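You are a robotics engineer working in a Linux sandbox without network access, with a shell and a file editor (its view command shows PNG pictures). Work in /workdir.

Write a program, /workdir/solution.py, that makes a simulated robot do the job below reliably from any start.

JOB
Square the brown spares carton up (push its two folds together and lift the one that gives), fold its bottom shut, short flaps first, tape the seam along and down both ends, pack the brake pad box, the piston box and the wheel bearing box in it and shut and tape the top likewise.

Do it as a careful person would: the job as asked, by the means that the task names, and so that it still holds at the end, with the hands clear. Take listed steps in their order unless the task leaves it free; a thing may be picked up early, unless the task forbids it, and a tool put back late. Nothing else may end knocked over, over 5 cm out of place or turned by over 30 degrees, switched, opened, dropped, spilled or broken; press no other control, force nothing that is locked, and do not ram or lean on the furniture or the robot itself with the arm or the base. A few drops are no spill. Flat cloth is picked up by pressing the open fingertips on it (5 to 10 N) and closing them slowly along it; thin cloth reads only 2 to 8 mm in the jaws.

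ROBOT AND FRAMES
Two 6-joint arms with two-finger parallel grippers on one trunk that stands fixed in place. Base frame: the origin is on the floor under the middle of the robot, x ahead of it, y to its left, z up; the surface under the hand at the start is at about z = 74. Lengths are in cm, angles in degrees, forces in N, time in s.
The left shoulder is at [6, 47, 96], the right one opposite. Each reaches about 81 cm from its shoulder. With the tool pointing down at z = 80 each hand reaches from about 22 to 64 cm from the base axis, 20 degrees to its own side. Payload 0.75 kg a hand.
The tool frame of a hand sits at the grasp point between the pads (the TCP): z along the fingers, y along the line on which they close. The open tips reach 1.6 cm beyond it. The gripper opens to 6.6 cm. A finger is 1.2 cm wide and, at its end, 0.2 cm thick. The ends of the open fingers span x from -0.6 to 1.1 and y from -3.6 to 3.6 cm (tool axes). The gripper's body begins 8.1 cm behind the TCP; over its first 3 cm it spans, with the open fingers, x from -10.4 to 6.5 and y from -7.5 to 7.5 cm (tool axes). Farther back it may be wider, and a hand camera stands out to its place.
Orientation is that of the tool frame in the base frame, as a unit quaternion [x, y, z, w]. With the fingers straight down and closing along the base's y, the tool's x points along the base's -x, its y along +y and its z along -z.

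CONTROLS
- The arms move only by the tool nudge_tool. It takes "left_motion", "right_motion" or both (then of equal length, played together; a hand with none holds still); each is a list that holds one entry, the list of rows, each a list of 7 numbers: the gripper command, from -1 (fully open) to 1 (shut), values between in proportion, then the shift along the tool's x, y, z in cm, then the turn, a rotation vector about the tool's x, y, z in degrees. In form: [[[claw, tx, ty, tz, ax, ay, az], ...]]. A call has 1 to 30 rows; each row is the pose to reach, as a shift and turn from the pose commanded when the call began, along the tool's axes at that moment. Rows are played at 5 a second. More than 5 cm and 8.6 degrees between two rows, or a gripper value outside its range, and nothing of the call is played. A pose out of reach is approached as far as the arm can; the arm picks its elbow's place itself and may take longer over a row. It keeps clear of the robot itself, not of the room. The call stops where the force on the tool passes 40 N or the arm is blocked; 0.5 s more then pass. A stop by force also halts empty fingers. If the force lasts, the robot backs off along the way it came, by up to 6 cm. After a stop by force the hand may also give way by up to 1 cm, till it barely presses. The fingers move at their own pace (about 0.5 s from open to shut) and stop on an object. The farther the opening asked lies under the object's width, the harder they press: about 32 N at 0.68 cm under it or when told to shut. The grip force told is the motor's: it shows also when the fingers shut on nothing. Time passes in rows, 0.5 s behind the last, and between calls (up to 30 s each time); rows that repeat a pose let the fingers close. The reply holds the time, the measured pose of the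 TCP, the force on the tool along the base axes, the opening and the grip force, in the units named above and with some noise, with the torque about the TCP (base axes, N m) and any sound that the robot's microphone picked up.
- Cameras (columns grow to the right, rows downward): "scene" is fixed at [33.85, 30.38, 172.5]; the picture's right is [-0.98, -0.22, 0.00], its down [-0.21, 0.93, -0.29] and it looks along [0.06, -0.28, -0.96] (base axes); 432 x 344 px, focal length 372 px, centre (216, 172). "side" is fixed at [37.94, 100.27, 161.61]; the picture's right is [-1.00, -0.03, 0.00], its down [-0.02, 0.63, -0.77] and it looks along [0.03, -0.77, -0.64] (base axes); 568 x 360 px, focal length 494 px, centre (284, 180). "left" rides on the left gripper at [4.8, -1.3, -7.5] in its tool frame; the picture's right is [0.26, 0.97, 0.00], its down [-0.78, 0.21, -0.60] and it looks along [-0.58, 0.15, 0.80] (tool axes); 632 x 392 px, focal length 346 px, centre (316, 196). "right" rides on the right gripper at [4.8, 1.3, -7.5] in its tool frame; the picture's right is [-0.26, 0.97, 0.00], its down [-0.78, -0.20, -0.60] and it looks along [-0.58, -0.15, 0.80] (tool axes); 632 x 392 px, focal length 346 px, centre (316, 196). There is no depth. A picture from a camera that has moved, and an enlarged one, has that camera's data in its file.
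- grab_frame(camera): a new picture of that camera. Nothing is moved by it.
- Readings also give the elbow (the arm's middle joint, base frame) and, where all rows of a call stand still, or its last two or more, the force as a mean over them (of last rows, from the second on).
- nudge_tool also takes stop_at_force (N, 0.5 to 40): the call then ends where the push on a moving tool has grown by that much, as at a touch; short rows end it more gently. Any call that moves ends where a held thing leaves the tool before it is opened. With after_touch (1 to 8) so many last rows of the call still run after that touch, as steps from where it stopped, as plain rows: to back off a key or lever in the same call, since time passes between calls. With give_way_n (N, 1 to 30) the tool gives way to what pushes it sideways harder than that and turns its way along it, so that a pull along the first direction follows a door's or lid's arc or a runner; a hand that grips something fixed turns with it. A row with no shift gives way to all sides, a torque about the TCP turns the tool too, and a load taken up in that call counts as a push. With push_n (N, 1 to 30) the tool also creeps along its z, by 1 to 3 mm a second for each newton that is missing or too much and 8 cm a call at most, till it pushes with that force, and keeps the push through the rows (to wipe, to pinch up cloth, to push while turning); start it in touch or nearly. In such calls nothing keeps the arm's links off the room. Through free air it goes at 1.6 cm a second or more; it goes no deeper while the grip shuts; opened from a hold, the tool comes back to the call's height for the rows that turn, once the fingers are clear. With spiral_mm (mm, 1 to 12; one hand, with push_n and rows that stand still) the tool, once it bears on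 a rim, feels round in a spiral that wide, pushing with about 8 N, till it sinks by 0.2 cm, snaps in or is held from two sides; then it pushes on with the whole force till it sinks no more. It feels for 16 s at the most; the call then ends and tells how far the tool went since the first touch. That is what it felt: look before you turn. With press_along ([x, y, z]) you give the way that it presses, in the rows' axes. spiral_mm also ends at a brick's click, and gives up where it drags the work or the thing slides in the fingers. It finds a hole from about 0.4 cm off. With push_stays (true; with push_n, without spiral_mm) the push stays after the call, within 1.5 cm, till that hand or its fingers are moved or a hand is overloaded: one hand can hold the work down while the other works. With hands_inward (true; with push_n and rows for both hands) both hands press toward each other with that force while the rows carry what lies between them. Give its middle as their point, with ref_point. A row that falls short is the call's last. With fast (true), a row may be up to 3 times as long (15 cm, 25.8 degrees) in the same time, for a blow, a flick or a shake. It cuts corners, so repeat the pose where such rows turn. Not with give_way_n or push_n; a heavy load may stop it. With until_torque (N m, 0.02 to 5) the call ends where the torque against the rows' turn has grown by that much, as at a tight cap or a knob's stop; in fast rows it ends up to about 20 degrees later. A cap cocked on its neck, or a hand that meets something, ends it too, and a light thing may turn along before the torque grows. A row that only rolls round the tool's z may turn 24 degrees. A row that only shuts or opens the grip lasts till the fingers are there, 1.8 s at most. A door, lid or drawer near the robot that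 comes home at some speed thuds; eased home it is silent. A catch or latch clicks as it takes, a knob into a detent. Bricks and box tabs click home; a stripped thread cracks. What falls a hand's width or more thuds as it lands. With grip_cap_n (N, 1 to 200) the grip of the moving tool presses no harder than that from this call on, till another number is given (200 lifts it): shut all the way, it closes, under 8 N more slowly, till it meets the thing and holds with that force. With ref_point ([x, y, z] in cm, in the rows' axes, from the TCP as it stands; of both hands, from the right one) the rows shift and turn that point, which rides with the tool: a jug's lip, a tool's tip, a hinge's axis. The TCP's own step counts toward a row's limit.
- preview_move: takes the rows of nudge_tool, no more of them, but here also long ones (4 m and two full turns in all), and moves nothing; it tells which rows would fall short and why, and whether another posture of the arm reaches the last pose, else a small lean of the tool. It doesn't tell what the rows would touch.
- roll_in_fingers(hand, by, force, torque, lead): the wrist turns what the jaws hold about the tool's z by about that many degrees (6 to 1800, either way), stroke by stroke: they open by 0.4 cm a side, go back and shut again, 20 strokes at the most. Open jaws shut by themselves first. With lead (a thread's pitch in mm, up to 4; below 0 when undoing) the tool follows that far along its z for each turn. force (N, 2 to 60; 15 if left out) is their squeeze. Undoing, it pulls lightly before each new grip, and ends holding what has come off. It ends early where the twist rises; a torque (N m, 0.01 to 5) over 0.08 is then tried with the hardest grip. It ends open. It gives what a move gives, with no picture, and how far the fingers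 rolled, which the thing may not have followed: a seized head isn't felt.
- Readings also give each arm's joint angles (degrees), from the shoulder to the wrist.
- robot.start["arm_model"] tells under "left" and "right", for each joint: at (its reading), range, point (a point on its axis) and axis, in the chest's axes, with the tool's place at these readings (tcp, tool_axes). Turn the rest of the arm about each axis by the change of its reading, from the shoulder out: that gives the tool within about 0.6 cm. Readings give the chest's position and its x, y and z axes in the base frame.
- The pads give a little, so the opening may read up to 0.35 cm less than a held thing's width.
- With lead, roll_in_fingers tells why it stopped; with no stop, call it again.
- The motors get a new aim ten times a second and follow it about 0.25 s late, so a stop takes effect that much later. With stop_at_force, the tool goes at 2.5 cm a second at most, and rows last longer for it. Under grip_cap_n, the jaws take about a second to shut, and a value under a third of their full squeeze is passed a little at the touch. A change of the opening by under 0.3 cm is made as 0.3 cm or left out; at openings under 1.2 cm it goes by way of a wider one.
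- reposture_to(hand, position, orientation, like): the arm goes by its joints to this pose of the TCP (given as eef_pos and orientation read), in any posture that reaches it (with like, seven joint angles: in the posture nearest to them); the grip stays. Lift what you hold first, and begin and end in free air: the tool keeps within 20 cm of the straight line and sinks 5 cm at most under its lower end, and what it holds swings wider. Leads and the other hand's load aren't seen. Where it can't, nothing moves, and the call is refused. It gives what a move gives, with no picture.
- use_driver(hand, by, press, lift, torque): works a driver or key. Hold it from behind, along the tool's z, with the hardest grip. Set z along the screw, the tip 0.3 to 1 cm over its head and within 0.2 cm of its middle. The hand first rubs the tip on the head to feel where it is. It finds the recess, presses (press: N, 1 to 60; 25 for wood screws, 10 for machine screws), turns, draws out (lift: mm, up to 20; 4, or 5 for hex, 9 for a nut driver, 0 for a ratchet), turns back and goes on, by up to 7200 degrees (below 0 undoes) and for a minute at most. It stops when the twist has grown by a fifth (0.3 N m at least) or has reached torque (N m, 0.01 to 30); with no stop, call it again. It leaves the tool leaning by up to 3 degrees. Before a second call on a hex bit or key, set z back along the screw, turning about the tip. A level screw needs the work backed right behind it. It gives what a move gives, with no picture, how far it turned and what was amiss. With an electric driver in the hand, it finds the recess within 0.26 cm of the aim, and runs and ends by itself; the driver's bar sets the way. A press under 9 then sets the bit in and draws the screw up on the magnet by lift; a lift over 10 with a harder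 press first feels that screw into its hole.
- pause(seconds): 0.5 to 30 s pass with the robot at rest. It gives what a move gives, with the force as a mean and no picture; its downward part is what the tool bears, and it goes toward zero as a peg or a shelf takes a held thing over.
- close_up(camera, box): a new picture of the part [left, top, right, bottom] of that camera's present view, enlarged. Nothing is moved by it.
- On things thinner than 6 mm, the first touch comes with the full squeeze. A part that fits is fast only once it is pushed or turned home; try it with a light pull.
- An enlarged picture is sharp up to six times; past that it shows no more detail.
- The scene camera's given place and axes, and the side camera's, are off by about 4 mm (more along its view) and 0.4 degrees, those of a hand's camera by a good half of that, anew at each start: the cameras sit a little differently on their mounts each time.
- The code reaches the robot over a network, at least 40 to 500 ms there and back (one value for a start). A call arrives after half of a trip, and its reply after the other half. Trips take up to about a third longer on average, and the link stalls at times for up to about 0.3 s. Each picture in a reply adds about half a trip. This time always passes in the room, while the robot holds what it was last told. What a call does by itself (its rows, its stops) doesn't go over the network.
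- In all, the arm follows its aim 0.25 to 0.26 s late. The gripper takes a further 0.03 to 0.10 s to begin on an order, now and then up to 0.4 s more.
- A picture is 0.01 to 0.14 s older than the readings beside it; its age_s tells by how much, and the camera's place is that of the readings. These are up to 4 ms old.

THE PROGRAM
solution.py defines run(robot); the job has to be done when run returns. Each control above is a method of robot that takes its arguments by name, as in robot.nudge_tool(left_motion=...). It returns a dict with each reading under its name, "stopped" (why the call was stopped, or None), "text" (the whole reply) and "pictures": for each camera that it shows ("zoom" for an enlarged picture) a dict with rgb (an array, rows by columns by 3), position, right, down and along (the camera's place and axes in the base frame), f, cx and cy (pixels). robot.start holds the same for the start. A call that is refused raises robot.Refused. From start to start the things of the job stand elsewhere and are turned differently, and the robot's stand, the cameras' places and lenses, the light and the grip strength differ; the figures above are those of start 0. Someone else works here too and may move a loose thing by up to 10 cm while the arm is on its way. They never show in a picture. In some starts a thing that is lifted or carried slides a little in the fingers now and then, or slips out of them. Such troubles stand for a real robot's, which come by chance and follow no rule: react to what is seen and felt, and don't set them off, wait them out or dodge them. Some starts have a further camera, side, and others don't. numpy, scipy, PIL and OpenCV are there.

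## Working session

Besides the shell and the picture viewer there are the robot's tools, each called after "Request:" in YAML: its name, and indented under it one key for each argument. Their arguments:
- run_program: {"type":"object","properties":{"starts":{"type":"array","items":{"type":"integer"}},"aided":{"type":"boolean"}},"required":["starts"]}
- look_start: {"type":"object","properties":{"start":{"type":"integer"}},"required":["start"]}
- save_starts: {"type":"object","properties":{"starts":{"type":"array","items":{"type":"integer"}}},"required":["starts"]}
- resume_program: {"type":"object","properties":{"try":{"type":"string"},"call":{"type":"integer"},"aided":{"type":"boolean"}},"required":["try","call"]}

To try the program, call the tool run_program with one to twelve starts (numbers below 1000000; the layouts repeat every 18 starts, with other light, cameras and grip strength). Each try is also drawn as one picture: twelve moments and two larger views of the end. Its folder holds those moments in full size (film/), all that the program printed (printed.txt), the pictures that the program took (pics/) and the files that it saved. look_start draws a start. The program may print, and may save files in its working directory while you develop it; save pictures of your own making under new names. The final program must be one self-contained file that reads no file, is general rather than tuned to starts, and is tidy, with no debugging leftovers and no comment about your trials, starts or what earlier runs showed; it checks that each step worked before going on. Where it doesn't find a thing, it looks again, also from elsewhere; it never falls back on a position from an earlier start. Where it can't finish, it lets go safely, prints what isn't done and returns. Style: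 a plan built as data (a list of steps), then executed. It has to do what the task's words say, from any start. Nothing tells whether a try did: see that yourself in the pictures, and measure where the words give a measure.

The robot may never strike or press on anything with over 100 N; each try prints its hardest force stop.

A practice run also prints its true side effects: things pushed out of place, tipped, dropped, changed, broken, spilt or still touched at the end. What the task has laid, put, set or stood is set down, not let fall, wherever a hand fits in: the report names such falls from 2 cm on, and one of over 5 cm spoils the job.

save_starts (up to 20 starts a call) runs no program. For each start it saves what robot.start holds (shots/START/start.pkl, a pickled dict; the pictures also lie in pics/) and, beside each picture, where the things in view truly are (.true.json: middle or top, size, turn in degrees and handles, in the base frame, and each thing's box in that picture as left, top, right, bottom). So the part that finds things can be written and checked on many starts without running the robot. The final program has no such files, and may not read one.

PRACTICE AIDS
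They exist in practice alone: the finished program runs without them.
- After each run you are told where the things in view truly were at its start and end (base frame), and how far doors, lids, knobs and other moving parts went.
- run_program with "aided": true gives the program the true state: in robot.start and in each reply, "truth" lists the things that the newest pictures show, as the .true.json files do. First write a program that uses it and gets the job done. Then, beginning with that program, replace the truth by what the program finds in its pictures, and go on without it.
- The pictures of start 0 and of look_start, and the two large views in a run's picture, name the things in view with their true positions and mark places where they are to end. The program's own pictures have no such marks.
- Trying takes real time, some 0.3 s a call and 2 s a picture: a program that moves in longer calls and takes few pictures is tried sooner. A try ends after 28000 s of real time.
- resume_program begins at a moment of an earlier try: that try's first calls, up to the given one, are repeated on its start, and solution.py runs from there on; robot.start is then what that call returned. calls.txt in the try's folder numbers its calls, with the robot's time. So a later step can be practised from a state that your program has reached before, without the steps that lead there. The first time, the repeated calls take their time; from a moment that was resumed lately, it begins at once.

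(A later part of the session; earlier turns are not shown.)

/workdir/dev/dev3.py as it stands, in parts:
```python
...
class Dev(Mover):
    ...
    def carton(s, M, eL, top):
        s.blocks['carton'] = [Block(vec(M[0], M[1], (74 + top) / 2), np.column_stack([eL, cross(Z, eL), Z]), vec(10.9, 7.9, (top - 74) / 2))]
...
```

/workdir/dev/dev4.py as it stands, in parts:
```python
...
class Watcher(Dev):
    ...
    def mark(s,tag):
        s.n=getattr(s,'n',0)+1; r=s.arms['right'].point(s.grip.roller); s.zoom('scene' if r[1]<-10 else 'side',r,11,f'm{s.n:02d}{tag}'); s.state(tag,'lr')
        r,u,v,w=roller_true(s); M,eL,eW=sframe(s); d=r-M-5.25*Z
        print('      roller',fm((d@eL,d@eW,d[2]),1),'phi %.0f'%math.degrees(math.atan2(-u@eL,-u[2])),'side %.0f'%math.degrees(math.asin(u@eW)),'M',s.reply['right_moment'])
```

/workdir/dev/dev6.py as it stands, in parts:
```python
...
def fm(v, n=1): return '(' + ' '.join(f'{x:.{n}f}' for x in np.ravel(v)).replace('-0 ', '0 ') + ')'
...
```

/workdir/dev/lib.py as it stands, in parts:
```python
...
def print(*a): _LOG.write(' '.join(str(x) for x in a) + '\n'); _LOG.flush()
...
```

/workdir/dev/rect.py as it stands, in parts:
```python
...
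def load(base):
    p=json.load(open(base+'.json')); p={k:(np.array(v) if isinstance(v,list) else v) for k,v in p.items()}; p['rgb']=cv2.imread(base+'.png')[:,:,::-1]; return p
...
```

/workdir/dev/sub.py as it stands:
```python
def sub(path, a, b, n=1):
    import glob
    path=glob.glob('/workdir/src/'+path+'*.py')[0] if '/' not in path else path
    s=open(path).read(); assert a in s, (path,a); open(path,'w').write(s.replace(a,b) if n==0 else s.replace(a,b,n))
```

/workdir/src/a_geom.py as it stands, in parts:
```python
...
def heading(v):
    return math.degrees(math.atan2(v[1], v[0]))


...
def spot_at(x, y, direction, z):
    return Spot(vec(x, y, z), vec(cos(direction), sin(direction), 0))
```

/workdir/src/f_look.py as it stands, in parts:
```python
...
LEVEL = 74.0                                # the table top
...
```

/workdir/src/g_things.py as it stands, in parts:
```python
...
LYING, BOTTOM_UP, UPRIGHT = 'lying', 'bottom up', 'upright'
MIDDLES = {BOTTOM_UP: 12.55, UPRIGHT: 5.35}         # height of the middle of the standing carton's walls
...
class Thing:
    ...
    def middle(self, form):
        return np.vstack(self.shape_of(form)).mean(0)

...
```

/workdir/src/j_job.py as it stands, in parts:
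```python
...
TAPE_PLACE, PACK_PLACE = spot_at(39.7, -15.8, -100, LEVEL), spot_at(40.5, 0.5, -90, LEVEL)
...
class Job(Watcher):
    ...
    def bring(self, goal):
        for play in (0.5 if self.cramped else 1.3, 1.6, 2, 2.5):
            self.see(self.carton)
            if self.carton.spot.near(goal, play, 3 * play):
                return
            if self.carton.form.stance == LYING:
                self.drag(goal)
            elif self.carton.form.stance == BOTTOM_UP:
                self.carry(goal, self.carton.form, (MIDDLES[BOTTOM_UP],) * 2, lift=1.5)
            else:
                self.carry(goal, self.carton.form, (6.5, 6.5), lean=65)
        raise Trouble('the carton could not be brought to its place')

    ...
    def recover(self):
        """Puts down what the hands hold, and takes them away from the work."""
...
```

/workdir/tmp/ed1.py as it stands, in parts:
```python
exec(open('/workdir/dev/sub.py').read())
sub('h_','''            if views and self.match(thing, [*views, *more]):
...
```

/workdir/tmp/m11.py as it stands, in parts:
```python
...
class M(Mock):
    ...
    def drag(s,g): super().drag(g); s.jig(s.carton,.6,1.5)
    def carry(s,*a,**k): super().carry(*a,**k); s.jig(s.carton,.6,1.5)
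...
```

View /workdir/tmp/a.png

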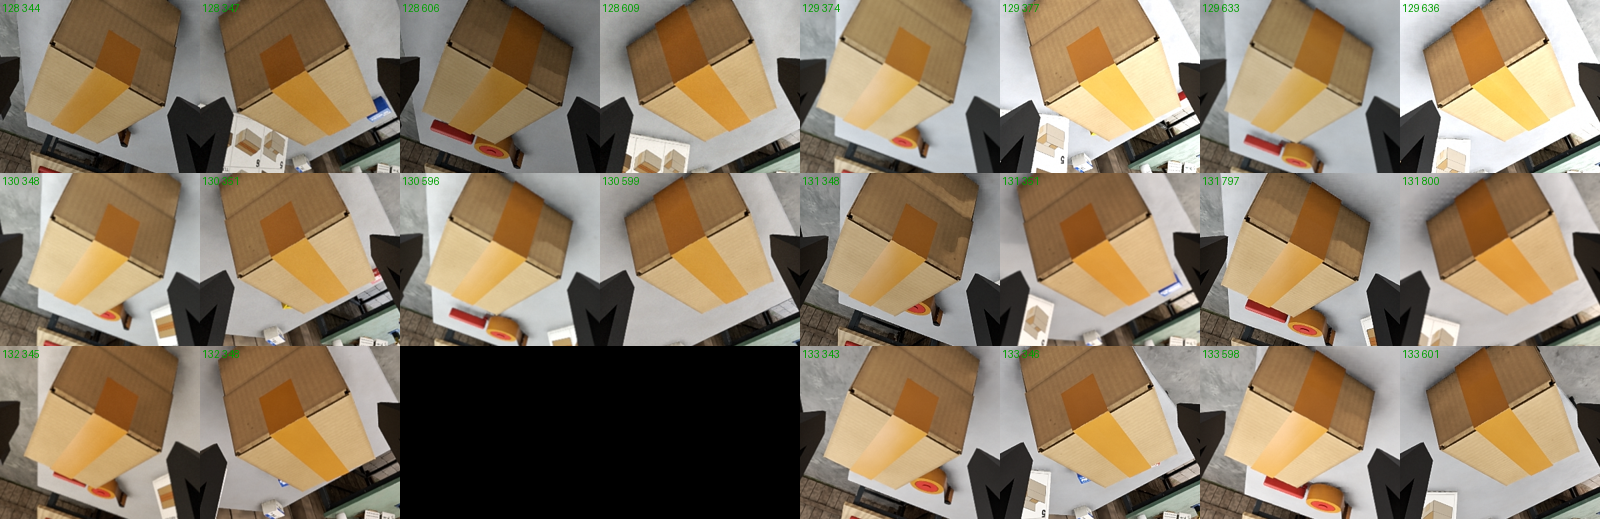

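```bash
cd /workdir && cat src/c_room.py && sed -n 1,202p src/h_find.py
```

```text
# --------------------------------------------------------------------------- keeping clear
Block = namedtuple('Block', 'middle axes half')
CORNERS = vec(*[(x, y, z) for x in (-1, 1) for y in (-1, 1) for z in (-1, 1)])
HAND_BALLS = vec(*[(0, y, -8.4, 2.3) for y in (-5.6, -2.8, 0, 2.8, 5.6)], (5, -1.5, -8, 1.8), (5, 1.5, -8, 1.8),
                 (-8.8, 0, -11.2, 3.2), (-5.5, 0, -11.5, 3), (0, 0, -12, 3.5), (0, 0, -16, 3.5), (0, 0, -20, 3.7))
FINGER_BALLS = vec((0.5, 0.1, 1.2, 0.55), (0.3, 0.4, -0.3, 1.0), (0.1, 0.9, -2.2, 1.6), (0, 1.3, -4.8, 2.4))
JOINT_COST = vec(1, 1, 0.8, 0.4, 0.5, 0.3)


def hulls_of(blocks, more=0):
    return [middle + CORNERS * (half + more) @ axes.T for middle, axes, half in blocks]


def claw_for(gap):
    return 1 - gap / 3.3


def balls_of(arm, q, claw):
    """Middles and radii of balls that cover the hand, what it holds and the forearm."""
    _, points, p, R = arm.links(q)
    finger = FINGER_BALLS + (0, 1.65 * (1 - claw), 0, 0)
    balls = np.vstack([finger, finger * (1, -1, 1, 1), HAND_BALLS, *([arm.hold.balls] if arm.hold else [])])
    fore = points[2] + np.linspace(0, 0.85, 6)[:, None] * (points[3] - points[2])
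    return np.vstack([p + balls[:, :3] @ R.T, fore]), np.r_[balls[:, 3], [3.6] * 6]


def between(these, those):
    """The gap between two sets of balls."""
    return (np.linalg.norm(these[0][:, None] - those[0], axis=2) - these[1][:, None] - those[1]).min()


class Mover(Rig):
    """Moves the arms round the things in the room."""

    def __init__(self, robot):
        super().__init__(robot)
        self.blocks = {'table': [Block(vec(50, 0, 44), np.eye(3), vec(80, 150, 30))],
                       'platform': [Block(vec(-3, 0, 63), np.eye(3), vec(22, 90, 20.5))]}
        self.dice = np.random.default_rng(0)

    def gauge(self, hand, skip=(), claw=None):
        """A function that tells how far an arm, at given joint angles, is from everything else."""
        arm, other = self.arms[hand], self.arms[OTHER[hand]]
        middle, axes, half = map(np.array, zip(*[block for name, blocks in self.blocks.items() if name not in skip
                                                 for block in blocks]))
        others = balls_of(other, other.aim, other.claw)

        def clearance(q):
            points, radii = balls_of(arm, q, arm.claw if claw is None else claw)
            out = np.abs((points - middle[:, None]) @ axes) - half[:, None]
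            gap = (np.linalg.norm(np.maximum(out, 0), axis=2) + np.minimum(out.max(2), 0) - radii).min()
            return gap if other.name in skip else min(gap, between((points, radii), others) - 1)
        return clearance

    def route(self, hand, goal, ramp=0.08):
        """Joint angles to pass on a free way to the goal. From tight ends the room has to grow by `ramp` cm a degree."""
        arm, clearance = self.arms[hand], self.gauge(hand)
        ends = [(q, clearance(q)) for q in (arm.aim, goal)]

        def free(q):
            need = min(2, *(gap - 0.15 + ramp * np.abs((q - end) * JOINT_COST).max() for end, gap in ends))
            return clearance(q) > need

        def free_between(a, b):
            count = math.ceil(np.abs((b - a) * JOINT_COST).max() / 1.2) + 1
            return all(free(a + k / count * (b - a)) for k in self.dice.permutation(count))

        nodes = [arm.aim, goal]
        for q in (arm.aim, goal):
            p, R = arm.pose_of(q)
            for back, up in ((0, 5), (0, 12), (0, 22), (5, 0), (5, 10)):
                near = arm.nearest(p - back * R[:, 2] + up * Z, R, q)
                if near is not None and arm.room(near) > 3 and free(near):
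                    nodes.append(near)
        blocked, known = set(), set()
        for spread in (15, 25, 35, 50):
            for share in self.dice.random(60):
                q = arm.aim + share * (goal - arm.aim) + spread * self.dice.normal(size=6) - vec(0, 15, 0, 0, 0, 0)
                if arm.room(q) > 5 and arm.links(q)[1][3, 0] > 14 and free(q):
                    nodes.append(q)
            cost = 8 + np.linalg.norm((np.array(nodes)[:, None] - nodes) * JOINT_COST, axis=2)
            while True:
                for a, b in blocked:
                    cost[a, b] = cost[b, a] = 0
                before, path = dijkstra(cost, indices=0, return_predecessors=True)[1], [1]
                while path[-1] > 0:
                    path.append(before[path[-1]])
                if path[-1] < 0:
                    break
                for a, b in zip(path, path[1:]):
                    if (a, b) not in known:
                        (known if free_between(nodes[a], nodes[b]) else blocked).add((a, b))
                    if (a, b) in blocked:
                        break
                else:
                    return [nodes[k] for k in path[-2::-1]]
        if ramp > 0.02:
            return self.route(hand, goal, ramp / 5)
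        raise NoRoom(f'no free way for the {hand} arm')

    def travel(self, hand, goal, claw=None):
        """Takes an arm through free air to the given joint angles."""
        arm = self.arms[hand]
        arm.claw = arm.claw if claw is None else claw
        for _ in range(3):
            with suppress(FellShort):
                self.glide(hand, self.route(hand, goal), 3.0 if arm.hold else 5.0)
                if np.abs(arm.joints - goal).max() < 8:
                    return
            self.resync(arm)
        raise Trouble(f'the {hand} arm did not reach its posture')

    def posture_for(self, hand, ways, skip=(), room=0):
        """The joint angles at the first waypoint from which the arm gets best through all of them."""
        arm, first, options = self.arms[hand], ways[0], []
        clearance = self.gauge(hand, (*skip, *HANDS), first.claw)
        for q in arm.postures(first.p - (0 if first.at is None else first.R @ first.at), first.R):
            try:
                path = np.array([q] + [row[0] for row in self.rows_through({hand: ways}, 2, 6, q)[hand]])
            except NoRoom:
                continue
            left, jump = min(map(arm.room, path)), np.abs(np.diff(path, axis=0)).max()
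            if left > room and jump < 25 and min(map(clearance, path)) > -0.5:
                options.append((np.abs((q - arm.aim) * JOINT_COST).sum() + 30 * (max(0, 12 - left) + max(0, jump - 12)), q))
        if not options:
            raise NoRoom(f'the {hand} arm has no room at {np.round(first.p)}')
        return min(options, key=lambda option: option[0])[1]

    def can(self, hand, ways, *skip, room=3):
        with suppress(NoRoom):
            return self.posture_for(hand, ways, skip, room) is not None
        return False

    def get_ready(self, paths, *skip):
        """Takes each hand to its first waypoint, in a posture that suits the rest."""
        goals = {hand: self.posture_for(hand, ways, skip) for hand, ways in paths.items()}
        self.make_way(*next(iter(goals.items())))
        for hand, ways in paths.items():
            self.travel(hand, goals[hand], ways[0].claw)
        self.settle(*paths)

    def make_way(self, hand, goal):
        """Draws the other hand back if it is idle and near the given joint angles of this one."""
        arm, other = self.arms[hand], self.arms[OTHER[hand]]
        if not other.force.any() and between(balls_of(arm, goal, OPEN), balls_of(other, other.aim, other.claw)) < 8:
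            self.stand_back(other.name)

    def stand_back(self, hand):
        self.travel(hand, self.posture_for(hand, [Way(vec(32, 30 * SIDES[hand], 104), leaning(X, 15))]))

# --------------------------------------------------------------------------- finding things
# Places on the table to look at, in two rounds.
SURVEY = ([('right', 44, -52), ('left', 42, -2), ('left', 50, 16), ('left', 42, 34), ('right', 42, -16)],
          [('right', 56, -32), ('right', 34, -64), ('left', 32, 14), ('left', 56, 36), ('right', 54, 0)])
CLEARLY = 700                               # pixels by which another form has to fit better
GRID = np.stack([*np.mgrid[10:80, -70:75], np.full((70, 145), LEVEL)], axis=-1)


class Watcher(Looker):
    """Finds the things of the job by fitting their shapes to pictures of the hand cameras."""

    def __init__(self, robot):
        super().__init__(robot)
        self.carton, self.gun = Carton(CARTON, ['card'], Form(LYING, FLAT)), Gun(GUN, ['red', 'tape'], PLATE_DOWN)
        boxes = [Box(name, [colour], size) for name, (colour, size) in BOXES.items()]
        self.things = {thing.name: thing for thing in (self.carton, self.gun, *boxes)}
        self.bare = np.zeros(GRID.shape[:2], bool)

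    @property
    def loose_boxes(self):
        """The boxes that stand on the table."""
        return [self.things[name] for name in BOXES if name in self.blocks]

    def put(self, thing, spot, form=None):
        thing.spot, thing.form = spot, form or thing.form
        self.blocks[thing.name] = blocks_round(spot, thing.shape)

    def scores(self, thing, views, expected=()):
        """How each pixel speaks for the thing. What may hide it does not speak against it, and what may
        share its colour speaks for it only where it is expected."""
        others = [hull for name in self.things if name != thing.name for hull in hulls_of(self.blocks.get(name, []), 0.3)]
        scores = []
        for view in views:
            depth = ((np.vstack(expected) - view.place) @ view.axes[:, 2]).mean() if expected else np.inf
            before = cover(view, [hull for hull in others if ((hull - view.place) @ view.axes[:, 2]).min() < depth])
            score = likeness(view, thing.colours)
            score[(score < 0) & (view.hidden | before > 0) | (view.hidden > 0) & (view.tints[2] < 0.28)] = 0
            foreign = view.hidden | view.backdrop | cover(view, others)
            score[(score > 0) & (foreign > cv2.dilate(cover(view, expected), PLAY))] = 0
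            scores.append(filled(score) if thing.name in BOXES else score)
        return scores

    def match(self, thing, views):
        """Fits a thing where it was, and then wherever its colour shows. Tells whether it was found."""
        scores = self.scores(thing, views)

        def masks(form, x, y, direction):
            return [thing.mask(view, spot_at(x, y, direction, LEVEL), form) for view in views]

        def guesses():
            if thing.spot:
                yield thing.form, *thing.spot.middle[:2], heading(thing.spot.along)
            spots = [(view, patch) for view, score in zip(views, scores) for patch in patches(score)]
            middles = {form: thing.middle(form) for form in thing.likely}
            yield from sorted(((form, *(view.on_level(patch[None], LEVEL + middle[2])[0] - about_z(angle) @ middle)[:2], angle)
                               for (form, middle), (view, patch), angle in product(middles.items(), spots, thing.directions)),
                              key=lambda guess: -merit(scores, masks(*guess)))[:3 + len(middles)]

        for best, *guess in guesses():
            form, fits = None, {best: Fit(scores, partial(masks, best), guess, (1, 1, 4))}
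            while best != form:
                form, values = best, fits[best].values
                others = sorted(set(thing.variants(form)) - set(fits), key=lambda other: -merit(scores, masks(other, *values)))
                fits.update({other: Fit(scores, partial(masks, other), values, (0.5, 0.5, 2)) for other in others[:3]})
                best = max(fits, key=lambda other: fits[other].best + CLEARLY * (other == form))
            spot = spot_at(*fits[form].values, LEVEL)
            in_view = any(cover(view, [spot.at(*thing.middle(form))[None]]).any() for view in views)
            if in_view and self.convinces(thing, form, fits):
                self.put(thing, spot, form)
                thing.fresh = True
                return True
        return False

    def convinces(self, thing, form, fits):
        return fits[form].misfit < 0.12 and fits[form].firmness((0.6, 0.6, 4)) > thing.firmness

    def survey(self, things=None):
        """Looks the table over till the things are found."""
        missing, views = list(things or self.things.values()), []
        for places in SURVEY:
            for hand, x, y in places:
                views += self.views_over(hand, vec(x, y, LEVEL))
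            missing = [thing for thing in missing if not self.match(thing, views)]
            self.map_table(views)
            if not missing:
                self.blocks.pop('unknown', None)
                return views
        raise Trouble(f'the {missing[0].name} was not found')

    def locate(self, thing, more=()):
        """Looks at a thing from above, and elsewhere if it is not there. Returns the views."""
        hands = HANDS if thing is self.carton else ['left' if thing.spot.middle[1] > 0 else 'right']
        for swing, height in ((0, 40), (-35, 46)):
            target = thing.spot.at(*thing.middle(thing.form))
            views = [view for hand in hands for view in self.views_over(hand, target, height, 15, swing * SIDES[hand])]
            if views and self.match(thing, [*views, *more]):
                for box in self.loose_boxes if thing is self.carton else []:
                    box.fresh = box.fresh and not self.doubted(box, views)
                return [*views, *more]
        return self.survey([thing])

    def measure_wall(self, views):
        """Fits the angle of the lying carton's walls finely, to close pictures of its two folds."""
        carton = self.carton
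        scores = self.scores(carton, views, carton.spot.holds(carton.shape))

        def placed(along, wall):
            return Spot(carton.spot.at(along), carton.spot.along), carton.form._replace(wall=wall)

        def masks(*values):
            return [carton.mask(view, *placed(*values)) for view in views]

        self.put(carton, *placed(*Fit(scores, masks, (0, carton.form.wall), (0.2, 1.5)).values))

    def rule_out(self, views, **angles):
        """Tells whether the views speak against these angles of the carton's flaps."""
        carton, scores = self.carton, self.scores(self.carton, views)
        seen, other = (merit(scores, [carton.mask(view, carton.spot, form) for view in views])
                       for form in (carton.form, carton.form._replace(**angles)))
        return seen - other > 120

    def see(self, thing):
        if not thing.fresh:
            self.locate(thing)

    def confirm(self, thing, *hands):
        """Checks, from where the hands stand, that a thing has not been moved. Returns the views."""
        thing.fresh, views = False, [self.snap(hand) for hand in hands]
        if self.doubted(thing, views):
            raise Trouble(f'the {thing.name} is not where it was seen')
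        return views

    def doubted(self, thing, views):
        wrong, seen = self.dissent(thing, views)
        return wrong > thing.play * seen + 100

    def dissent(self, thing, views):
        """How many pixels speak plainly against the thing's place, and how many show anything of that place."""
        scores = self.scores(thing, views, thing.spot.holds(thing.shape))

        def counts(form):
            wrong = seen = 0
            for view, score in zip(views, scores):
                inside = thing.mask(view, thing.spot, form)
                wrong += (score[cv2.erode(inside, PLAY) > 0] < -0.5).sum() + (score[cv2.dilate(inside, PLAY) == 0] > 0.5).sum()
                seen += (np.abs(score[inside > 0]) > 0.5).sum()
            return wrong, seen

        return min(map(counts, [thing.form] + thing.variants(thing.form) * (thing is self.carton)))

    def see_hold(self, hand):
        """Finds how the held thing sits now: it may have slid and swung between the pads. Returns the change."""
        arm, view = self.arms[hand], self.snap(hand)
        hold, (p, R) = arm.hold, view.tool
        if self.width(hand) < 1:
            raise Trouble(f'the {hold.thing.name} has slipped from the fingers')

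        def placed(hulls, along=0, up=0, swing=0, give=0, aside=0):
            return [p + hold.moved(along, up, swing).points(hull + aside * Y) @ (R @ turn(X, give)).T for hull in hulls]

        def whole(*values):
            return [cover(view, placed(hold.thing.shape, *values))]

        def handle_and_roll(*values):
            plate, handle, roll = (cover(view, placed(hulls, *values)) for hulls in ([PLATE], HANDLE, ROLL))
            return [np.uint8(handle > plate), np.uint8(roll > plate | handle)]

        def doubt(along, up, swing, give, aside):
            """The picture tells little of a slide along the line of sight, and things seldom slide."""
            if hold.thing is self.gun:
                return 250 * np.square(hold.pinch + (along, 0, up) - PINCH).sum()
            return np.square([along, up, give, aside]) @ (400, 400, 10, 3000)

        if hold.thing is self.gun:
            tape = likeness(view, ['tape'])
            scores, masks = [redness(view), tape * ((tape > 0) | (view.tints[2] < 1.1))], handle_and_roll
        else:
            scores, masks = self.scores(hold.thing, [view], placed(hold.thing.shape)), whole
        fit = max((Fit(scores, masks, (0, 0, swing, 0, 0), (0.3, 0.3, 3, 1, 0.1), doubt) for swing in (0, -9, 9)),
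                  key=lambda fit: fit.best)
        self.last_fit = fit
        if fit.misfit > 0.2:
            raise Trouble(f'the {hold.thing.name} could not be made out in the fingers')
        arm.hold = hold.moved(*fit.values[:3])
        return fit.values[:3]

    def map_table(self, views):
        """Notes where the table top shows, or has a thing of the job on it."""
        things = [hull for name in self.things for hull in hulls_of(self.blocks.get(name, []), 1)]
        for view in views:
            _, strength, light = view.tints
            plain = (strength < 0.06) & (light > 0.8) & (view.hidden == 0) & (view.backdrop == 0)
            plain = np.uint8(plain) | cover(view, things)
            self.bare |= cv2.remap(plain, np.float32(view.pixels(GRID)), None, cv2.INTER_NEAREST) > 0

    def table_round(self, points):
        """How far the table is known to reach beyond all of these points."""
        patch = cv2.connectedComponents(cv2.morphologyEx(np.uint8(self.bare), cv2.MORPH_CLOSE, np.ones((3, 3))))[1]
        table = np.pad(np.uint8(patch == np.bincount(patch[patch > 0]).argmax()), 1)
        cells = np.clip(np.rint(points - GRID[0, 0])[:, :2].astype(int) + 1, 0, np.array(table.shape) - 1)
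        return cv2.distanceTransform(table, cv2.DIST_L2, 5)[tuple(cells.T)].min()
```

```bash
cd /workdir && cat dev/mock3.py dev/mk.sh dev/final.sh dev/sub.py; cat runs/153_start132/printed.txt runs/153_start131/printed.txt; sed -n 60,133p src/a_geom.py
```

```text
import pickle,time,glob,sys,json
for f in sorted(glob.glob('/workdir/src/[a-y]_*.py')): exec(compile(open(f).read(),f.split('/')[-1],'exec'))
np.set_printoptions(precision=1, suppress=True, linewidth=160)
def fm(v, n=0): return '(' + ' '.join(f'{x:.{n}f}' for x in np.ravel(v)) + ')'
def strip_shows(*a): return False
class Fake:
    Refused=KeyError
    def __init__(s,k): s.start=pickle.load(open(f'/workdir/shots/{k}/start.pkl','rb'))
class Mock(Job):
    rows=0; quiet=False
    def __init__(s,r): super().__init__(r); s.swept=[]
    def play(s,rows,**o):
        s.rows+=max(map(len,rows.values())); f=sys._getframe(1); n=[]
        while f: n.append(f'{f.f_code.co_name}:{f.f_lineno}') if f.f_code.co_filename.startswith('j_') and f.f_code.co_name!='both' else 0; f=f.f_back
        for h,st in rows.items():
            a=s.arms[h]; skip=('carton','table')+((GUN,) if h=='right' and 'gun' in str(n) else ())+(HANDS if len(rows)>1 else ())+(tuple(BOXES) if any(w in str(n) for w in('pick','release','grasp')) else ())
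            g=s.gauge(h,skip); Q=np.array([a.aim]+[x[0] for x in st])
            c=min(g(q) for q in Q); j=np.abs(np.diff(Q,axis=0)).max(); d=max(np.linalg.norm(a.links(q)[1][3]-a.shoulder) for q in Q); rm=min(map(a.room,Q))
            if not s.quiet and (c<0.3 or j>16 or d>59.3 or rm<5): print(f'   {n[:2]} {h} clear {c:.1f} jump {j:.0f} reach {d:.1f} room {rm:.0f}',fm(Q[0]),fm(Q[-1]))
            if sys._getframe(1).f_code.co_name!='glide' and not any(w in str(n) for w in('pack','aside','gun')): s.swept+=[np.c_[balls_of(a,x[0],x[1])] for x in st]
            a.aim,a.claw,a.force,a.at=st[-1]; a.read=a.aim-a.offset
    def snap(s,h): return True
    def match(s,thing,views): thing.fresh=True; return True
    def confirm(s,thing,*h): thing.fresh=False; s.w=2.1 if thing is s.gun else thing.form[1]
    def width(s,h): return s.w
    def see_hold(s,h):
        a=s.arms[h]
        if a.hold.thing is s.gun:
            lean=math.degrees(math.acos(-a.pose[1][2,2]))
            if a.hold.pivot<103: a.hold=a.hold.moved(0,0,lean+64-a.hold.pivot)
        return 0,0,0
    def mark(s,t): pass
    def doubted(s,t,v): return False
    def tape_shows(s):
        v=s.end_views(); s.locate(s.carton); return len(v)==2
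    def check_tape(s): pass
    def rule_out(s,v,**a): return True
    def lies_in_carton(s,box): s.locate(s.carton); return box.name not in s.blocks
    def set_down(s,h,spots):
        t=s.arms[h].hold.thing; a=t.spot; super().set_down(h,spots); s.parks=getattr(s,'parks',0)+1
        if s.quiet<2: print('     park',t.name,h,fm(a.middle[:2]),'->',fm(t.spot.middle[:2]),round(heading(t.spot.along)))
def play(b,first=2):
    for step in PLAN[first:]:
        t=time.time(); r=b.rows
        try: step.action(b)
        except Trouble as e:
            import traceback; print('TROUBLE',step.words,e,[f'{x.name}:{x.lineno}' for x in traceback.extract_tb(e.__traceback__) if x.filename.startswith('j_')]); return False
        if not b.quiet: print(f'{step.words}: rows {b.rows-r} cpu {time.time()-t:.1f}')
    return True
#!/bin/bash
# mk.sh [python lines...] : dev build
cd /workdir; cat src/[a-y]_*.py dev/dev6.py > solution.py; for a in "$@"; do if [ -f "$a" ]; then cat "$a"; else echo "$a"; fi >> solution.py; done; python3 -m py_compile solution.py && echo ok
#!/bin/bash
# the final program: src without the dev hooks
cd /workdir; cat src/*.py | grep -v 'self\.mark(\|self\.last_' > solution.py; python3 -m py_compile solution.py && python3 -m pyflakes solution.py 2>/dev/null; wc solution.py; awk 'length>130' solution.py | wc -l
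def sub(path, a, b, n=1):
    import glob
    path=glob.glob('/workdir/src/'+path+'*.py')[0] if '/' not in path else path
    s=open(path).read(); assert a in s, (path,a); open(path,'w').write(s.replace(a,b) if n==0 else s.replace(a,b,n))
Trouble at "pack the piston box": the fingers have not closed on the piston box
Trouble at "pack the piston box": the piston box cannot be taken as the carton needs
Trouble at "pack the piston box": the piston box cannot be taken as the carton needs
Trouble at "pack the piston box": the piston box cannot be taken as the carton needs
Trouble at "pack the piston box": the carton could not be brought to its place
Trouble at "pack the piston box": the carton could not be brought to its place
Trouble at "pack the piston box": the carton could not be brought to its place
Trouble at "pack the piston box": the carton could not be brought to its place
Not done: pack the piston box; pack the wheel bearing box; fold its top shut; tape its top; take the hands away
Trouble at "pack the wheel bearing box": the wheel bearing box cannot be taken as the carton needs
Trouble at "pack the wheel bearing box": the wheel bearing box cannot be taken as the carton needs
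Trouble at "pack the wheel bearing box": the wheel bearing box cannot be taken as the carton needs
Trouble at "pack the wheel bearing box": the wheel bearing box cannot be taken as the carton needs
Trouble at "pack the wheel bearing box": the wheel bearing box cannot be taken as the carton needs
Trouble at "pack the wheel bearing box": the wheel bearing box cannot be taken as the carton needs
The job is done.
    return cv2.Rodrigues(unit(axis) * math.radians(degrees))[0]


def turn_by(vector):
    """Rotation matrix of a rotation vector in degrees."""
    return cv2.Rodrigues(np.radians(np.asarray(vector, float)))[0]


def turn_of(R):
    """Rotation vector, in degrees, of a rotation matrix."""
    return np.degrees(Rotation.from_matrix(R).as_rotvec())


def about_y(degrees):
    c, s = cos(degrees), sin(degrees)
    return np.array([[c, 0, s], [0, 1, 0], [-s, 0, c]])


def about_z(degrees):
    c, s = cos(degrees), sin(degrees)
    return np.array([[c, -s, 0], [s, c, 0], [0, 0, 1]])


def frame(z, x=None, y=None):
    """Axes with the given z, and with x or y as near as can be to the given one."""
    z = unit(z)
    if x is None:
        x = cross(y, z)
    x = unit(x - z * (x @ z))
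    return np.column_stack([x, cross(z, x), z])


def leaning(toward, degrees):
    """Tool axes: fingers down, their tips ahead by that angle, the hand camera behind them."""
    toward = unit(toward)
    return frame(toward * sin(degrees) - Z * cos(degrees), x=-toward * cos(degrees) - Z * sin(degrees))


class Spot(namedtuple('Spot', 'middle along')):
    """A place with a level direction."""

    @property
    def across(self):
        return cross(Z, self.along)

    @property
    def axes(self):
        return np.column_stack([self.along, self.across, Z])

    @property
    def both_ways(self):
        return self, Spot(self.middle, -self.along)

    def at(self, along=0, across=0, up=0):
        return self.middle + self.axes @ (along, across, up)

    def holds(self, hulls):
        return [self.middle + hull @ self.axes.T for hull in hulls]

    def raised(self, up):
        return Spot(self.at(up=up), self.along)

    def toward(self, other, share):
        return Spot(self.middle + share * (other.middle - self.middle),
                    about_z(share * wrap(heading(other.along) - heading(self.along))) @ self.along)

    def near(self, other, distance, degrees):
        return (np.linalg.norm((self.middle - other.middle)[:2]) < distance
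                and abs(wrap(heading(self.along) - heading(other.along))) < degrees)


def spot_at(x, y, direction, z):
    return Spot(vec(x, y, z), vec(cos(direction), sin(direction), 0))
```

```bash
cd /workdir && cat dev/dev6.py dev/calls.py; ls -d runs/*/state.pkl | tail -12
```

```text
# ---------------------------------------------------------------- dev helpers
import pickle, os, sys, time, traceback
from PIL import Image
np.set_printoptions(precision=2, suppress=True, linewidth=160)
_LOG = open('log.txt', 'w'); _VIEWS = open('views2.pkl', 'wb'); _print = print
def print(*a): _LOG.write(' '.join(str(x) for x in a) + '\n'); _LOG.flush()
def fm(v, n=1): return '(' + ' '.join(f'{x:.{n}f}' for x in np.ravel(v)).replace('-0 ', '0 ') + ')'
FROM = None; MARKS = True; UNTIL = 99; KEEP = True
class Dev(Job):
    def __init__(s, robot):
        s.truth = {}; s.hist = {}; s.mem = {}; s.nview = 0; s.tag = ''; s.vlog = []; s.stepno = 0
        if FROM: robot.start['pictures'] = pickle.load(open('/workdir/shots/0/start.pkl', 'rb'))['pictures']
        super().__init__(robot)
        if FROM:
            t = robot.start['clock']; import glob; hist = min((pickle.load(open(f, 'rb')) for f in glob.glob(f'/workdir/runs/{FROM}*/state.pkl')), key=lambda h: min([abs(x - t) + sum(np.abs(a.read - s.arms[n].read).sum() for n, a in pickle.loads(h[x])['arms'].items()) for x in h if abs(x - t) < 3] + [1e9]))
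            k = min(hist, key=lambda x: abs(x - t)); tr = s.truth; fresh = s.things; s.__dict__.update(pickle.loads(hist[k])); s.truth.update(tr)
            for n, th in s.things.items():
                th.__class__ = type(fresh[n]); th.colours = fresh[n].colours
                if n == CARTON and isinstance(th.form.wall, str): th.form = Form(th.form.stance, 90, *{'open': (0, 0, 0), 'front in': (85, 28, 0), 'folded': (85, 28, 28), 'pressed': (85, 51, 51), 'shut': (85, 90, 90)}[th.form.wall])
            s.hist = {a: v for a, v in hist.items() if a <= k}; print('resumed', t, k); s.take(robot.start)
    def note(s, r):
        for t in r.get('truth', []) or []: s.truth[t['name'].replace('brown spares carton', 'C').replace('red tape', 'tape')] = dict(t, seen=getattr(s,'reply',r)['clock'])
        ex = [f'{k}={r[k]}' for k in r if 'cx and cy' not in k and not k.startswith(('stops so', 'left_', 'right_', 'chest', 'left joints', 'right joints')) and k not in ('stopped', 'text', 'clock', 'truth', 'pictures', 'arm_model', 'taken')]
        if r.get('stopped'): ex = [e[:90] for e in ex] + [h[0] + fm(r[h + '_contact_force'], 0) + fm(r[h + '_moment']) + fm(r[h + '_joint angles'], 0) + fm(r[h + '_eef_pos']) for h in HANDS]
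        if ex: print('   >>', r.get('clock'), ex)
    def take(s, r):
        s.note(r); return super().take(r)
    def save(s):
        s.hist[s.reply['clock']] = pickle.dumps({k: v for k, v in s.__dict__.items() if k not in ('robot', 'reply', 'hist', 'vlog', 'last_fit')})
    def dump(s):
        pickle.dump(s.hist, open('state.pkl', 'wb'))
        if KEEP: pickle.dump(dict(bare=s.bare), _VIEWS); _VIEWS.flush()
    def snap(s, hand):
        robot = s.robot
        class Tap:
            def grab_frame(_, **k): r = robot.grab_frame(**k); s.note(r); return r
        s.robot = Tap()
        try: v = super().snap(hand)
        finally: s.robot = robot
        f = sys._getframe(1); names = []
        while f and len(names) < 6: names.append(f.f_code.co_name); f = f.f_back
        s.tag = next((n for n in names if n in ('calibrate', 'survey', 'locate', 'confirm', 'see_hold', 'end_views')), '')
        s.nview += 1
        if KEEP and s.tag != 'calibrate': pickle.dump(dict(n=s.nview, tag=s.tag, t=s.reply['clock'], view=v, truth=dict(s.truth), blocks=dict(s.blocks), hold=s.arms[hand].hold, things={n: (t.spot, t.form) for n, t in s.things.items()}), _VIEWS); _VIEWS.flush()
        if s.tag != 'calibrate': Image.fromarray(v.rgb).save(f'v{s.nview:03d}{s.tag[:4]}{hand[0]}.jpg', quality=85)
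        return v
    def pic(s, cam, name=None, box=None):
        r = s.robot.grab_frame(camera=cam) if box is None else s.robot.close_up(camera=cam, box=[int(b) for b in box]); s.note(r)
        p = r['pictures'][cam if box is None else 'zoom']
        if name: Image.fromarray(p['rgb']).save(name + '.png')
        return p
    def zoom(s, cam, Xp, half, name=None):
        p = s.mem.get(cam)
        if p is None: p = s.mem[cam] = {k: (v.shape if k == 'rgb' else v) for k, v in s.pic(cam).items()}
        d = np.asarray(Xp) - p['position']; z = d @ p['along']; u = p['cx'] + p['f'] * (d @ p['right']) / z; v = p['cy'] + p['f'] * (d @ p['down']) / z
        H, W = p['rgb'][:2]; r = half * p['f'] / z; rw = r * W / H
        try: return s.pic(cam, name, [max(0, u - rw), max(0, v - r), min(W, u + rw), min(H, v + r)])
        except s.robot.Refused: return s.pic(cam, name)
    def true_pose(s, name):
        T = s.truth
        if name == CARTON:
            if 'C' in T and 'C back wall' in T: return (vec(*T['C']['centre']) + T['C back wall']['centre']) / 2, T['C']['yaw']
        elif name in T: return vec(*(T[name]['handles'][0] if name == GUN else T[name]['centre'])), T[name]['yaw']
    def flaps(s):
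        T = s.truth; o = 'W' + fm([T['C ' + k]['now'] for k in ('left wall', 'right wall') if 'C ' + k in T][:1], 0)
        for e in ('bottom', 'top'): o += ' ' + e[0] + fm([T.get(f'C {k} {e} flap', {'now': np.nan})['now'] for k in ('left', 'right', 'front', 'back')], 0)
        return o if 'C' in T else ''
    def convinces(s, thing, form, fits):
        ok = super().convinces(thing, form, fits); f = fits[form]; tp = s.true_pose(thing.name)
        e = '' if tp is None else 'err' + fm([*(f.values[:2] - tp[0][:2]), wrap(f.values[2] - tp[1], 180)], 2)
        rest = sorted((g.best - f.best, k) for k, g in fits.items() if k != form)[-1:]
        print(f"  [{s.reply['clock']:.0f}] v{s.nview} {'ok ' if ok else 'NO '}{thing.name[:6]} {fm(form[1:], 0) if thing.name == CARTON else '' if form == thing.form else form} {fm(f.values)} {e} mis {f.misfit:.3f} firm {f.firmness((.6, .6, 4)):.0f}",
              *[f'next {fm(k[1:], 0)} {d:.0f} {s.flaps()}' for d, k in rest if thing.name == CARTON])
        return ok
    def dissent(s, thing, views):
        wrong, seen = super().dissent(thing, views)
        tp = s.true_pose(thing.name); e = '' if tp is None else 'err' + fm([*(thing.spot.middle - tp[0])[:2], wrap(heading(thing.spot.along) - tp[1], 180)], 2)
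        print(f"  [{s.reply['clock']:.0f}] v{s.nview} confirm {thing.name[:6]} {wrong}/{seen} {e}"); return wrong, seen
    def see_hold(s, hand):
        try: return super().see_hold(hand)
        finally:
            a = s.arms[hand]; f = s.__dict__.get('last_fit'); p, R = a.pose; n = a.hold.thing.name; o = ''
            if n in s.truth:
                t = s.truth[n]; own = vec(0, 0, 2.9) if n == GUN else vec(0, 0, a.hold.thing.form[2] / 2); tp = s.true_pose(n)[0]
                o = 'err' + fm(a.hold.points(own) - R.T @ (tp - p))
                if n == GUN: d = R.T @ (vec(*t['centre']) - tp); o += f' piv {a.hold.pivot:.1f} true {heading((-d[0], d[2])):.1f}'
            if f: print(f"  [{s.reply['clock']:.0f}] v{s.nview} hold {n[:6]} {fm(f.values)} mis {f.misfit:.3f} w {s.width(hand)} {o}")
    def locate(s, thing, more=()):
        v = super().locate(thing, more)
        if not any(a.hold or a.force.any() for a in s.arms.values()): s.save()
        return v
    def rule_out(s, views, **angles):
        c = s.carton; sc = s.scores(c, views)
        a, b = (merit(sc, [cover(v, c.spot.holds(c.shape_of(f))) for v in views]) for f in (c.form, c.form._replace(**angles)))
        print('  rule out', angles, round(a - b)); return super().rule_out(views, **angles)
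    def shut_flaps(s): super().shut_flaps(); s.pic('scene'); s.state('shut', 'l')
    def tape_shows(s):
        r = super().tape_shows(); print('  tape', r); return r
    def state(s, tag='', hands=''):
        o = f'  [{s.reply["clock"]:.1f}] {tag} '; tp = s.true_pose(CARTON)
        if tp: o += f"C{fm(tp[0])} y{tp[1]:.0f} " + s.flaps()
        for h in hands:
            h = {'l': 'left', 'r': 'right'}[h]; a = s.arms[h]; p, R = a.pose_of(a.aim); m = a.point(a.at)
            o += f" |{h[0]} e{fm(m - p - R @ a.at)} F{fm(s.reply.get(h + '_mean force', s.reply[h + '_contact_force']), 0)}"
        print(o.replace('-0)', '0)'))
    def mark(s, tag):
        a = s.arms['right']; r = a.point(a.at); o = ''
        if MARKS:
            s.n = getattr(s, 'n', 0) + 1; s.zoom('scene', r if a.hold else s.carton.spot.at(up=6), 16 if a.hold else 20, f'm{s.n:02d}{tag}')
            if GUN in s.truth and a.hold:
                t = s.truth[GUN]; H = vec(*t['handles'][0]); d = unit(t['centre'] - H); w = unit(cross(d, a.pose[1][:, 1])); u = turn(w, -10.25) @ d
                c, y = s.true_pose(CARTON); b = spot_at(*c[:2], -90 + wrap(y + 90, 180), c[2] + 5.25)
                o = 'roller' + fm((H + 23.75 * u - 3.55 * cross(w, u) - b.middle) @ b.axes) + ' slant %.0f' % math.degrees(math.atan2(-u @ b.along, -u[2]))
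        s.state(tag + ' ' + o, 'lr')
def main(b):
    while b.stepno < min(len(PLAN), UNTIL):
        step = PLAN[b.stepno]; b.save(); print(f"== {b.stepno} [{b.reply['clock']:.1f}] {step.words}")
        if not carry_out(b, step): print('GAVE UP'); b.recover(); break
        b.stepno += 1
    b.save(); _print('reached step', b.stepno, 'of', len(PLAN))
def run(robot):
    import types; m = types.ModuleType(__name__); m.__dict__.update(globals()); sys.modules[__name__] = m
    b = Dev(robot); t = time.time()
    try: main(b)
    except Trouble as e: print('TROUBLE', e, traceback.format_exc()[-500:])
    except Exception as e: print('CRASH', traceback.format_exc()[-1500:])
    print('real', round(time.time() - t), 'clock', b.reply['clock']); b.dump()
import sys,re
R='/workdir/runs/'+sys.argv[1]; C=[(int(l.split()[0]),float(l.split()[1]),l.split()[3]) for l in open(R+'/calls.txt') if l[0].isdigit()]
for l in open(R+'/log.txt'):
    m=re.match(r'== (\d+) \[([\d.]+)\] (.*)',l)
    if m: t=float(m[2]); print('\n'+m[1],m[3][:14],'call',[n for n,c,k in C if abs(c-t)<0.06][:1],end='; ')
    m=re.match(r'  \[(\d+)\] v(\d+) ok (\w+)',l)
    if m and len(sys.argv)>2: t=float(m[1]); print(m[3][:4],m[1],[n for n,c,k in C if abs(c-t)<0.9 and k=='grab_frame'][-1:],end=' ')
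print()
runs/144_start111/state.pkl
runs/145_start111/state.pkl
runs/147_start117/state.pkl
runs/147_start118/state.pkl
runs/148_start117/state.pkl
runs/149_start117/state.pkl
runs/150_start104/state.pkl
runs/150_start107/state.pkl
runs/150_start112/state.pkl
runs/150_start118/state.pkl
runs/151_start107/state.pkl
runs/151_start117/state.pkl
```

```bash
cd /workdir && cat > tmp/e1.py <<'EOF'
exec(open('/workdir/dev/sub.py').read())
sub('j_', """            if self.carton.form.stance == LYING:
                self.drag(goal)
            elif self.carton.form.stance == BOTTOM_UP:
                self.carry(goal, self.carton.form, (MIDDLES[BOTTOM_UP],) * 2, lift=1.5)
            else:
                self.carry(goal, self.carton.form, (6.5, 6.5), lean=65)
""", """            along, across, _ = np.abs((goal.middle - self.carton.spot.middle) @ self.carton.spot.axes)
            if self.carton.form.stance == LYING:
                self.drag(goal)
            elif self.carton.form.stance == BOTTOM_UP:
                self.carry(goal, self.carton.form, (MIDDLES[BOTTOM_UP],) * 2, lift=1.5)
            elif across < 0.3 * along:
                self.carry(goal, self.carton.form, (6.5, 6.5), lean=65)
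            else:
                self.carry(goal, self.carton.form, (8.9, 8.9), lift=0.8)
""")
EOF
python3 tmp/e1.py; python3 dev/calls.py 151_start117 x | cut -c1-420; grep -n "BOXES =" -A3 src/g_things.py; grep -n "MIDDLES" src/g_things.py; python3 - <<'EOF'
import json,glob
t=json.load(open(sorted(glob.glob('/workdir/shots/0/pics/*scene.true.json'))[0]))
for x in t if isinstance(t,list) else t.get('things',t): print({k:v for k,v in x.items() if k in('name','size','mass','kg')})
EOF
```

```text
0 calibrate the  call []; 
1 find the thing call [45]; cart 122 [62] tape 122 [62] brak 122 [62] pist 122 [62] whee 122 [62] 
2 square the car call [61]; whee 165 [80] brak 208 [97] pist 247 [115] pist 295 [135] cart 317 [147] cart 394 [174] 
3 stand it botto call [173]; cart 448 [192] 
4 fold its botto call [191]; cart 501 [209] cart 575 [229] cart 638 [250] 
5 tape its botto call [249]; cart 688 [271] cart 728 [287] tape 858 [339] cart 889 [352] 
6 turn it over call [351]; cart 949 [372] 
7 pack the brake call [371]; brak 959 [376] cart 1012 [395] 
8 pack the pisto call [394]; pist 1016 [398] cart 1070 [420] 
9 pack the wheel call [419]; whee 1081 [424] cart 1135 [444] 
10 fold its top s call [443]; cart 1188 [462] cart 1249 [481] cart 1308 [500] 
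11 tape its top call [499]; cart 1358 [517] cart 1395 [533] tape 1521 [583] cart 1550 [596] 
12 take the hands call [595]; 
4:BOXES = {BRAKE: ('red', (9, 5, 3)), PISTON: ('blue', (7.5, 5.4, 5.2)), BEARING: ('yellow', (8, 4.6, 2.8))}
5-LYING, BOTTOM_UP, UPRIGHT = 'lying', 'bottom up', 'upright'
6-MIDDLES = {BOTTOM_UP: 12.55, UPRIGHT: 5.35}         # height of the middle of the standing carton's walls
7-FLAT, SQUARE = 2, 68                                # angles between the walls: when flat, and the least that will do
6:MIDDLES = {BOTTOM_UP: 12.55, UPRIGHT: 5.35}         # height of the middle of the standing carton's walls
73:        return [hull + MIDDLES[form.stance] * Z for hull in [np.vstack(walls), *flaps]]
{'name': 'brown spares carton', 'size': [21.0, 10.1, 0.4]}
{'name': 'brake pad box', 'size': [9.0, 5.0, 3.0]}
{'name': 'brown spares carton inside', 'size': [19.8, 13.8]}
{'name': 'piston box', 'size': [7.5, 5.4, 5.2]}
{'name': 'wheel bearing box', 'size': [8.0, 4.6, 2.8]}
{'name': 'brown spares carton left bottom flap'}
{'name': 'brown spares carton front bottom flap'}
{'name': 'brown spares carton left wall'}
{'name': 'brown spares carton back bottom flap'}
{'name': 'brown spares carton back wall'}
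{'name': 'brown spares carton left top flap'}
{'name': 'brown spares carton front top flap'}
{'name': 'brown spares carton back top flap'}
{'name': 'leaflet', 'size': [42.0, 19.3, 26.5]}
```

```bash
cd /workdir && cat > dev/t_bring.py <<'EOF'
def main(b):
    for goal in (spot_at(45.5, 2.5, -84, LEVEL), PACK_PLACE, spot_at(36.5, -2, -96, LEVEL), PACK_PLACE):
        print('goal', fm(goal.middle[:2]), heading(goal.along))
        try: b.bring(goal)
        except Trouble as e: print('T', e); b.recover()
        b.mark('after')
EOF
bash dev/mk.sh "FROM='151_start117'" "MARKS=True" dev/t_bring.py
```

```text
ok
```

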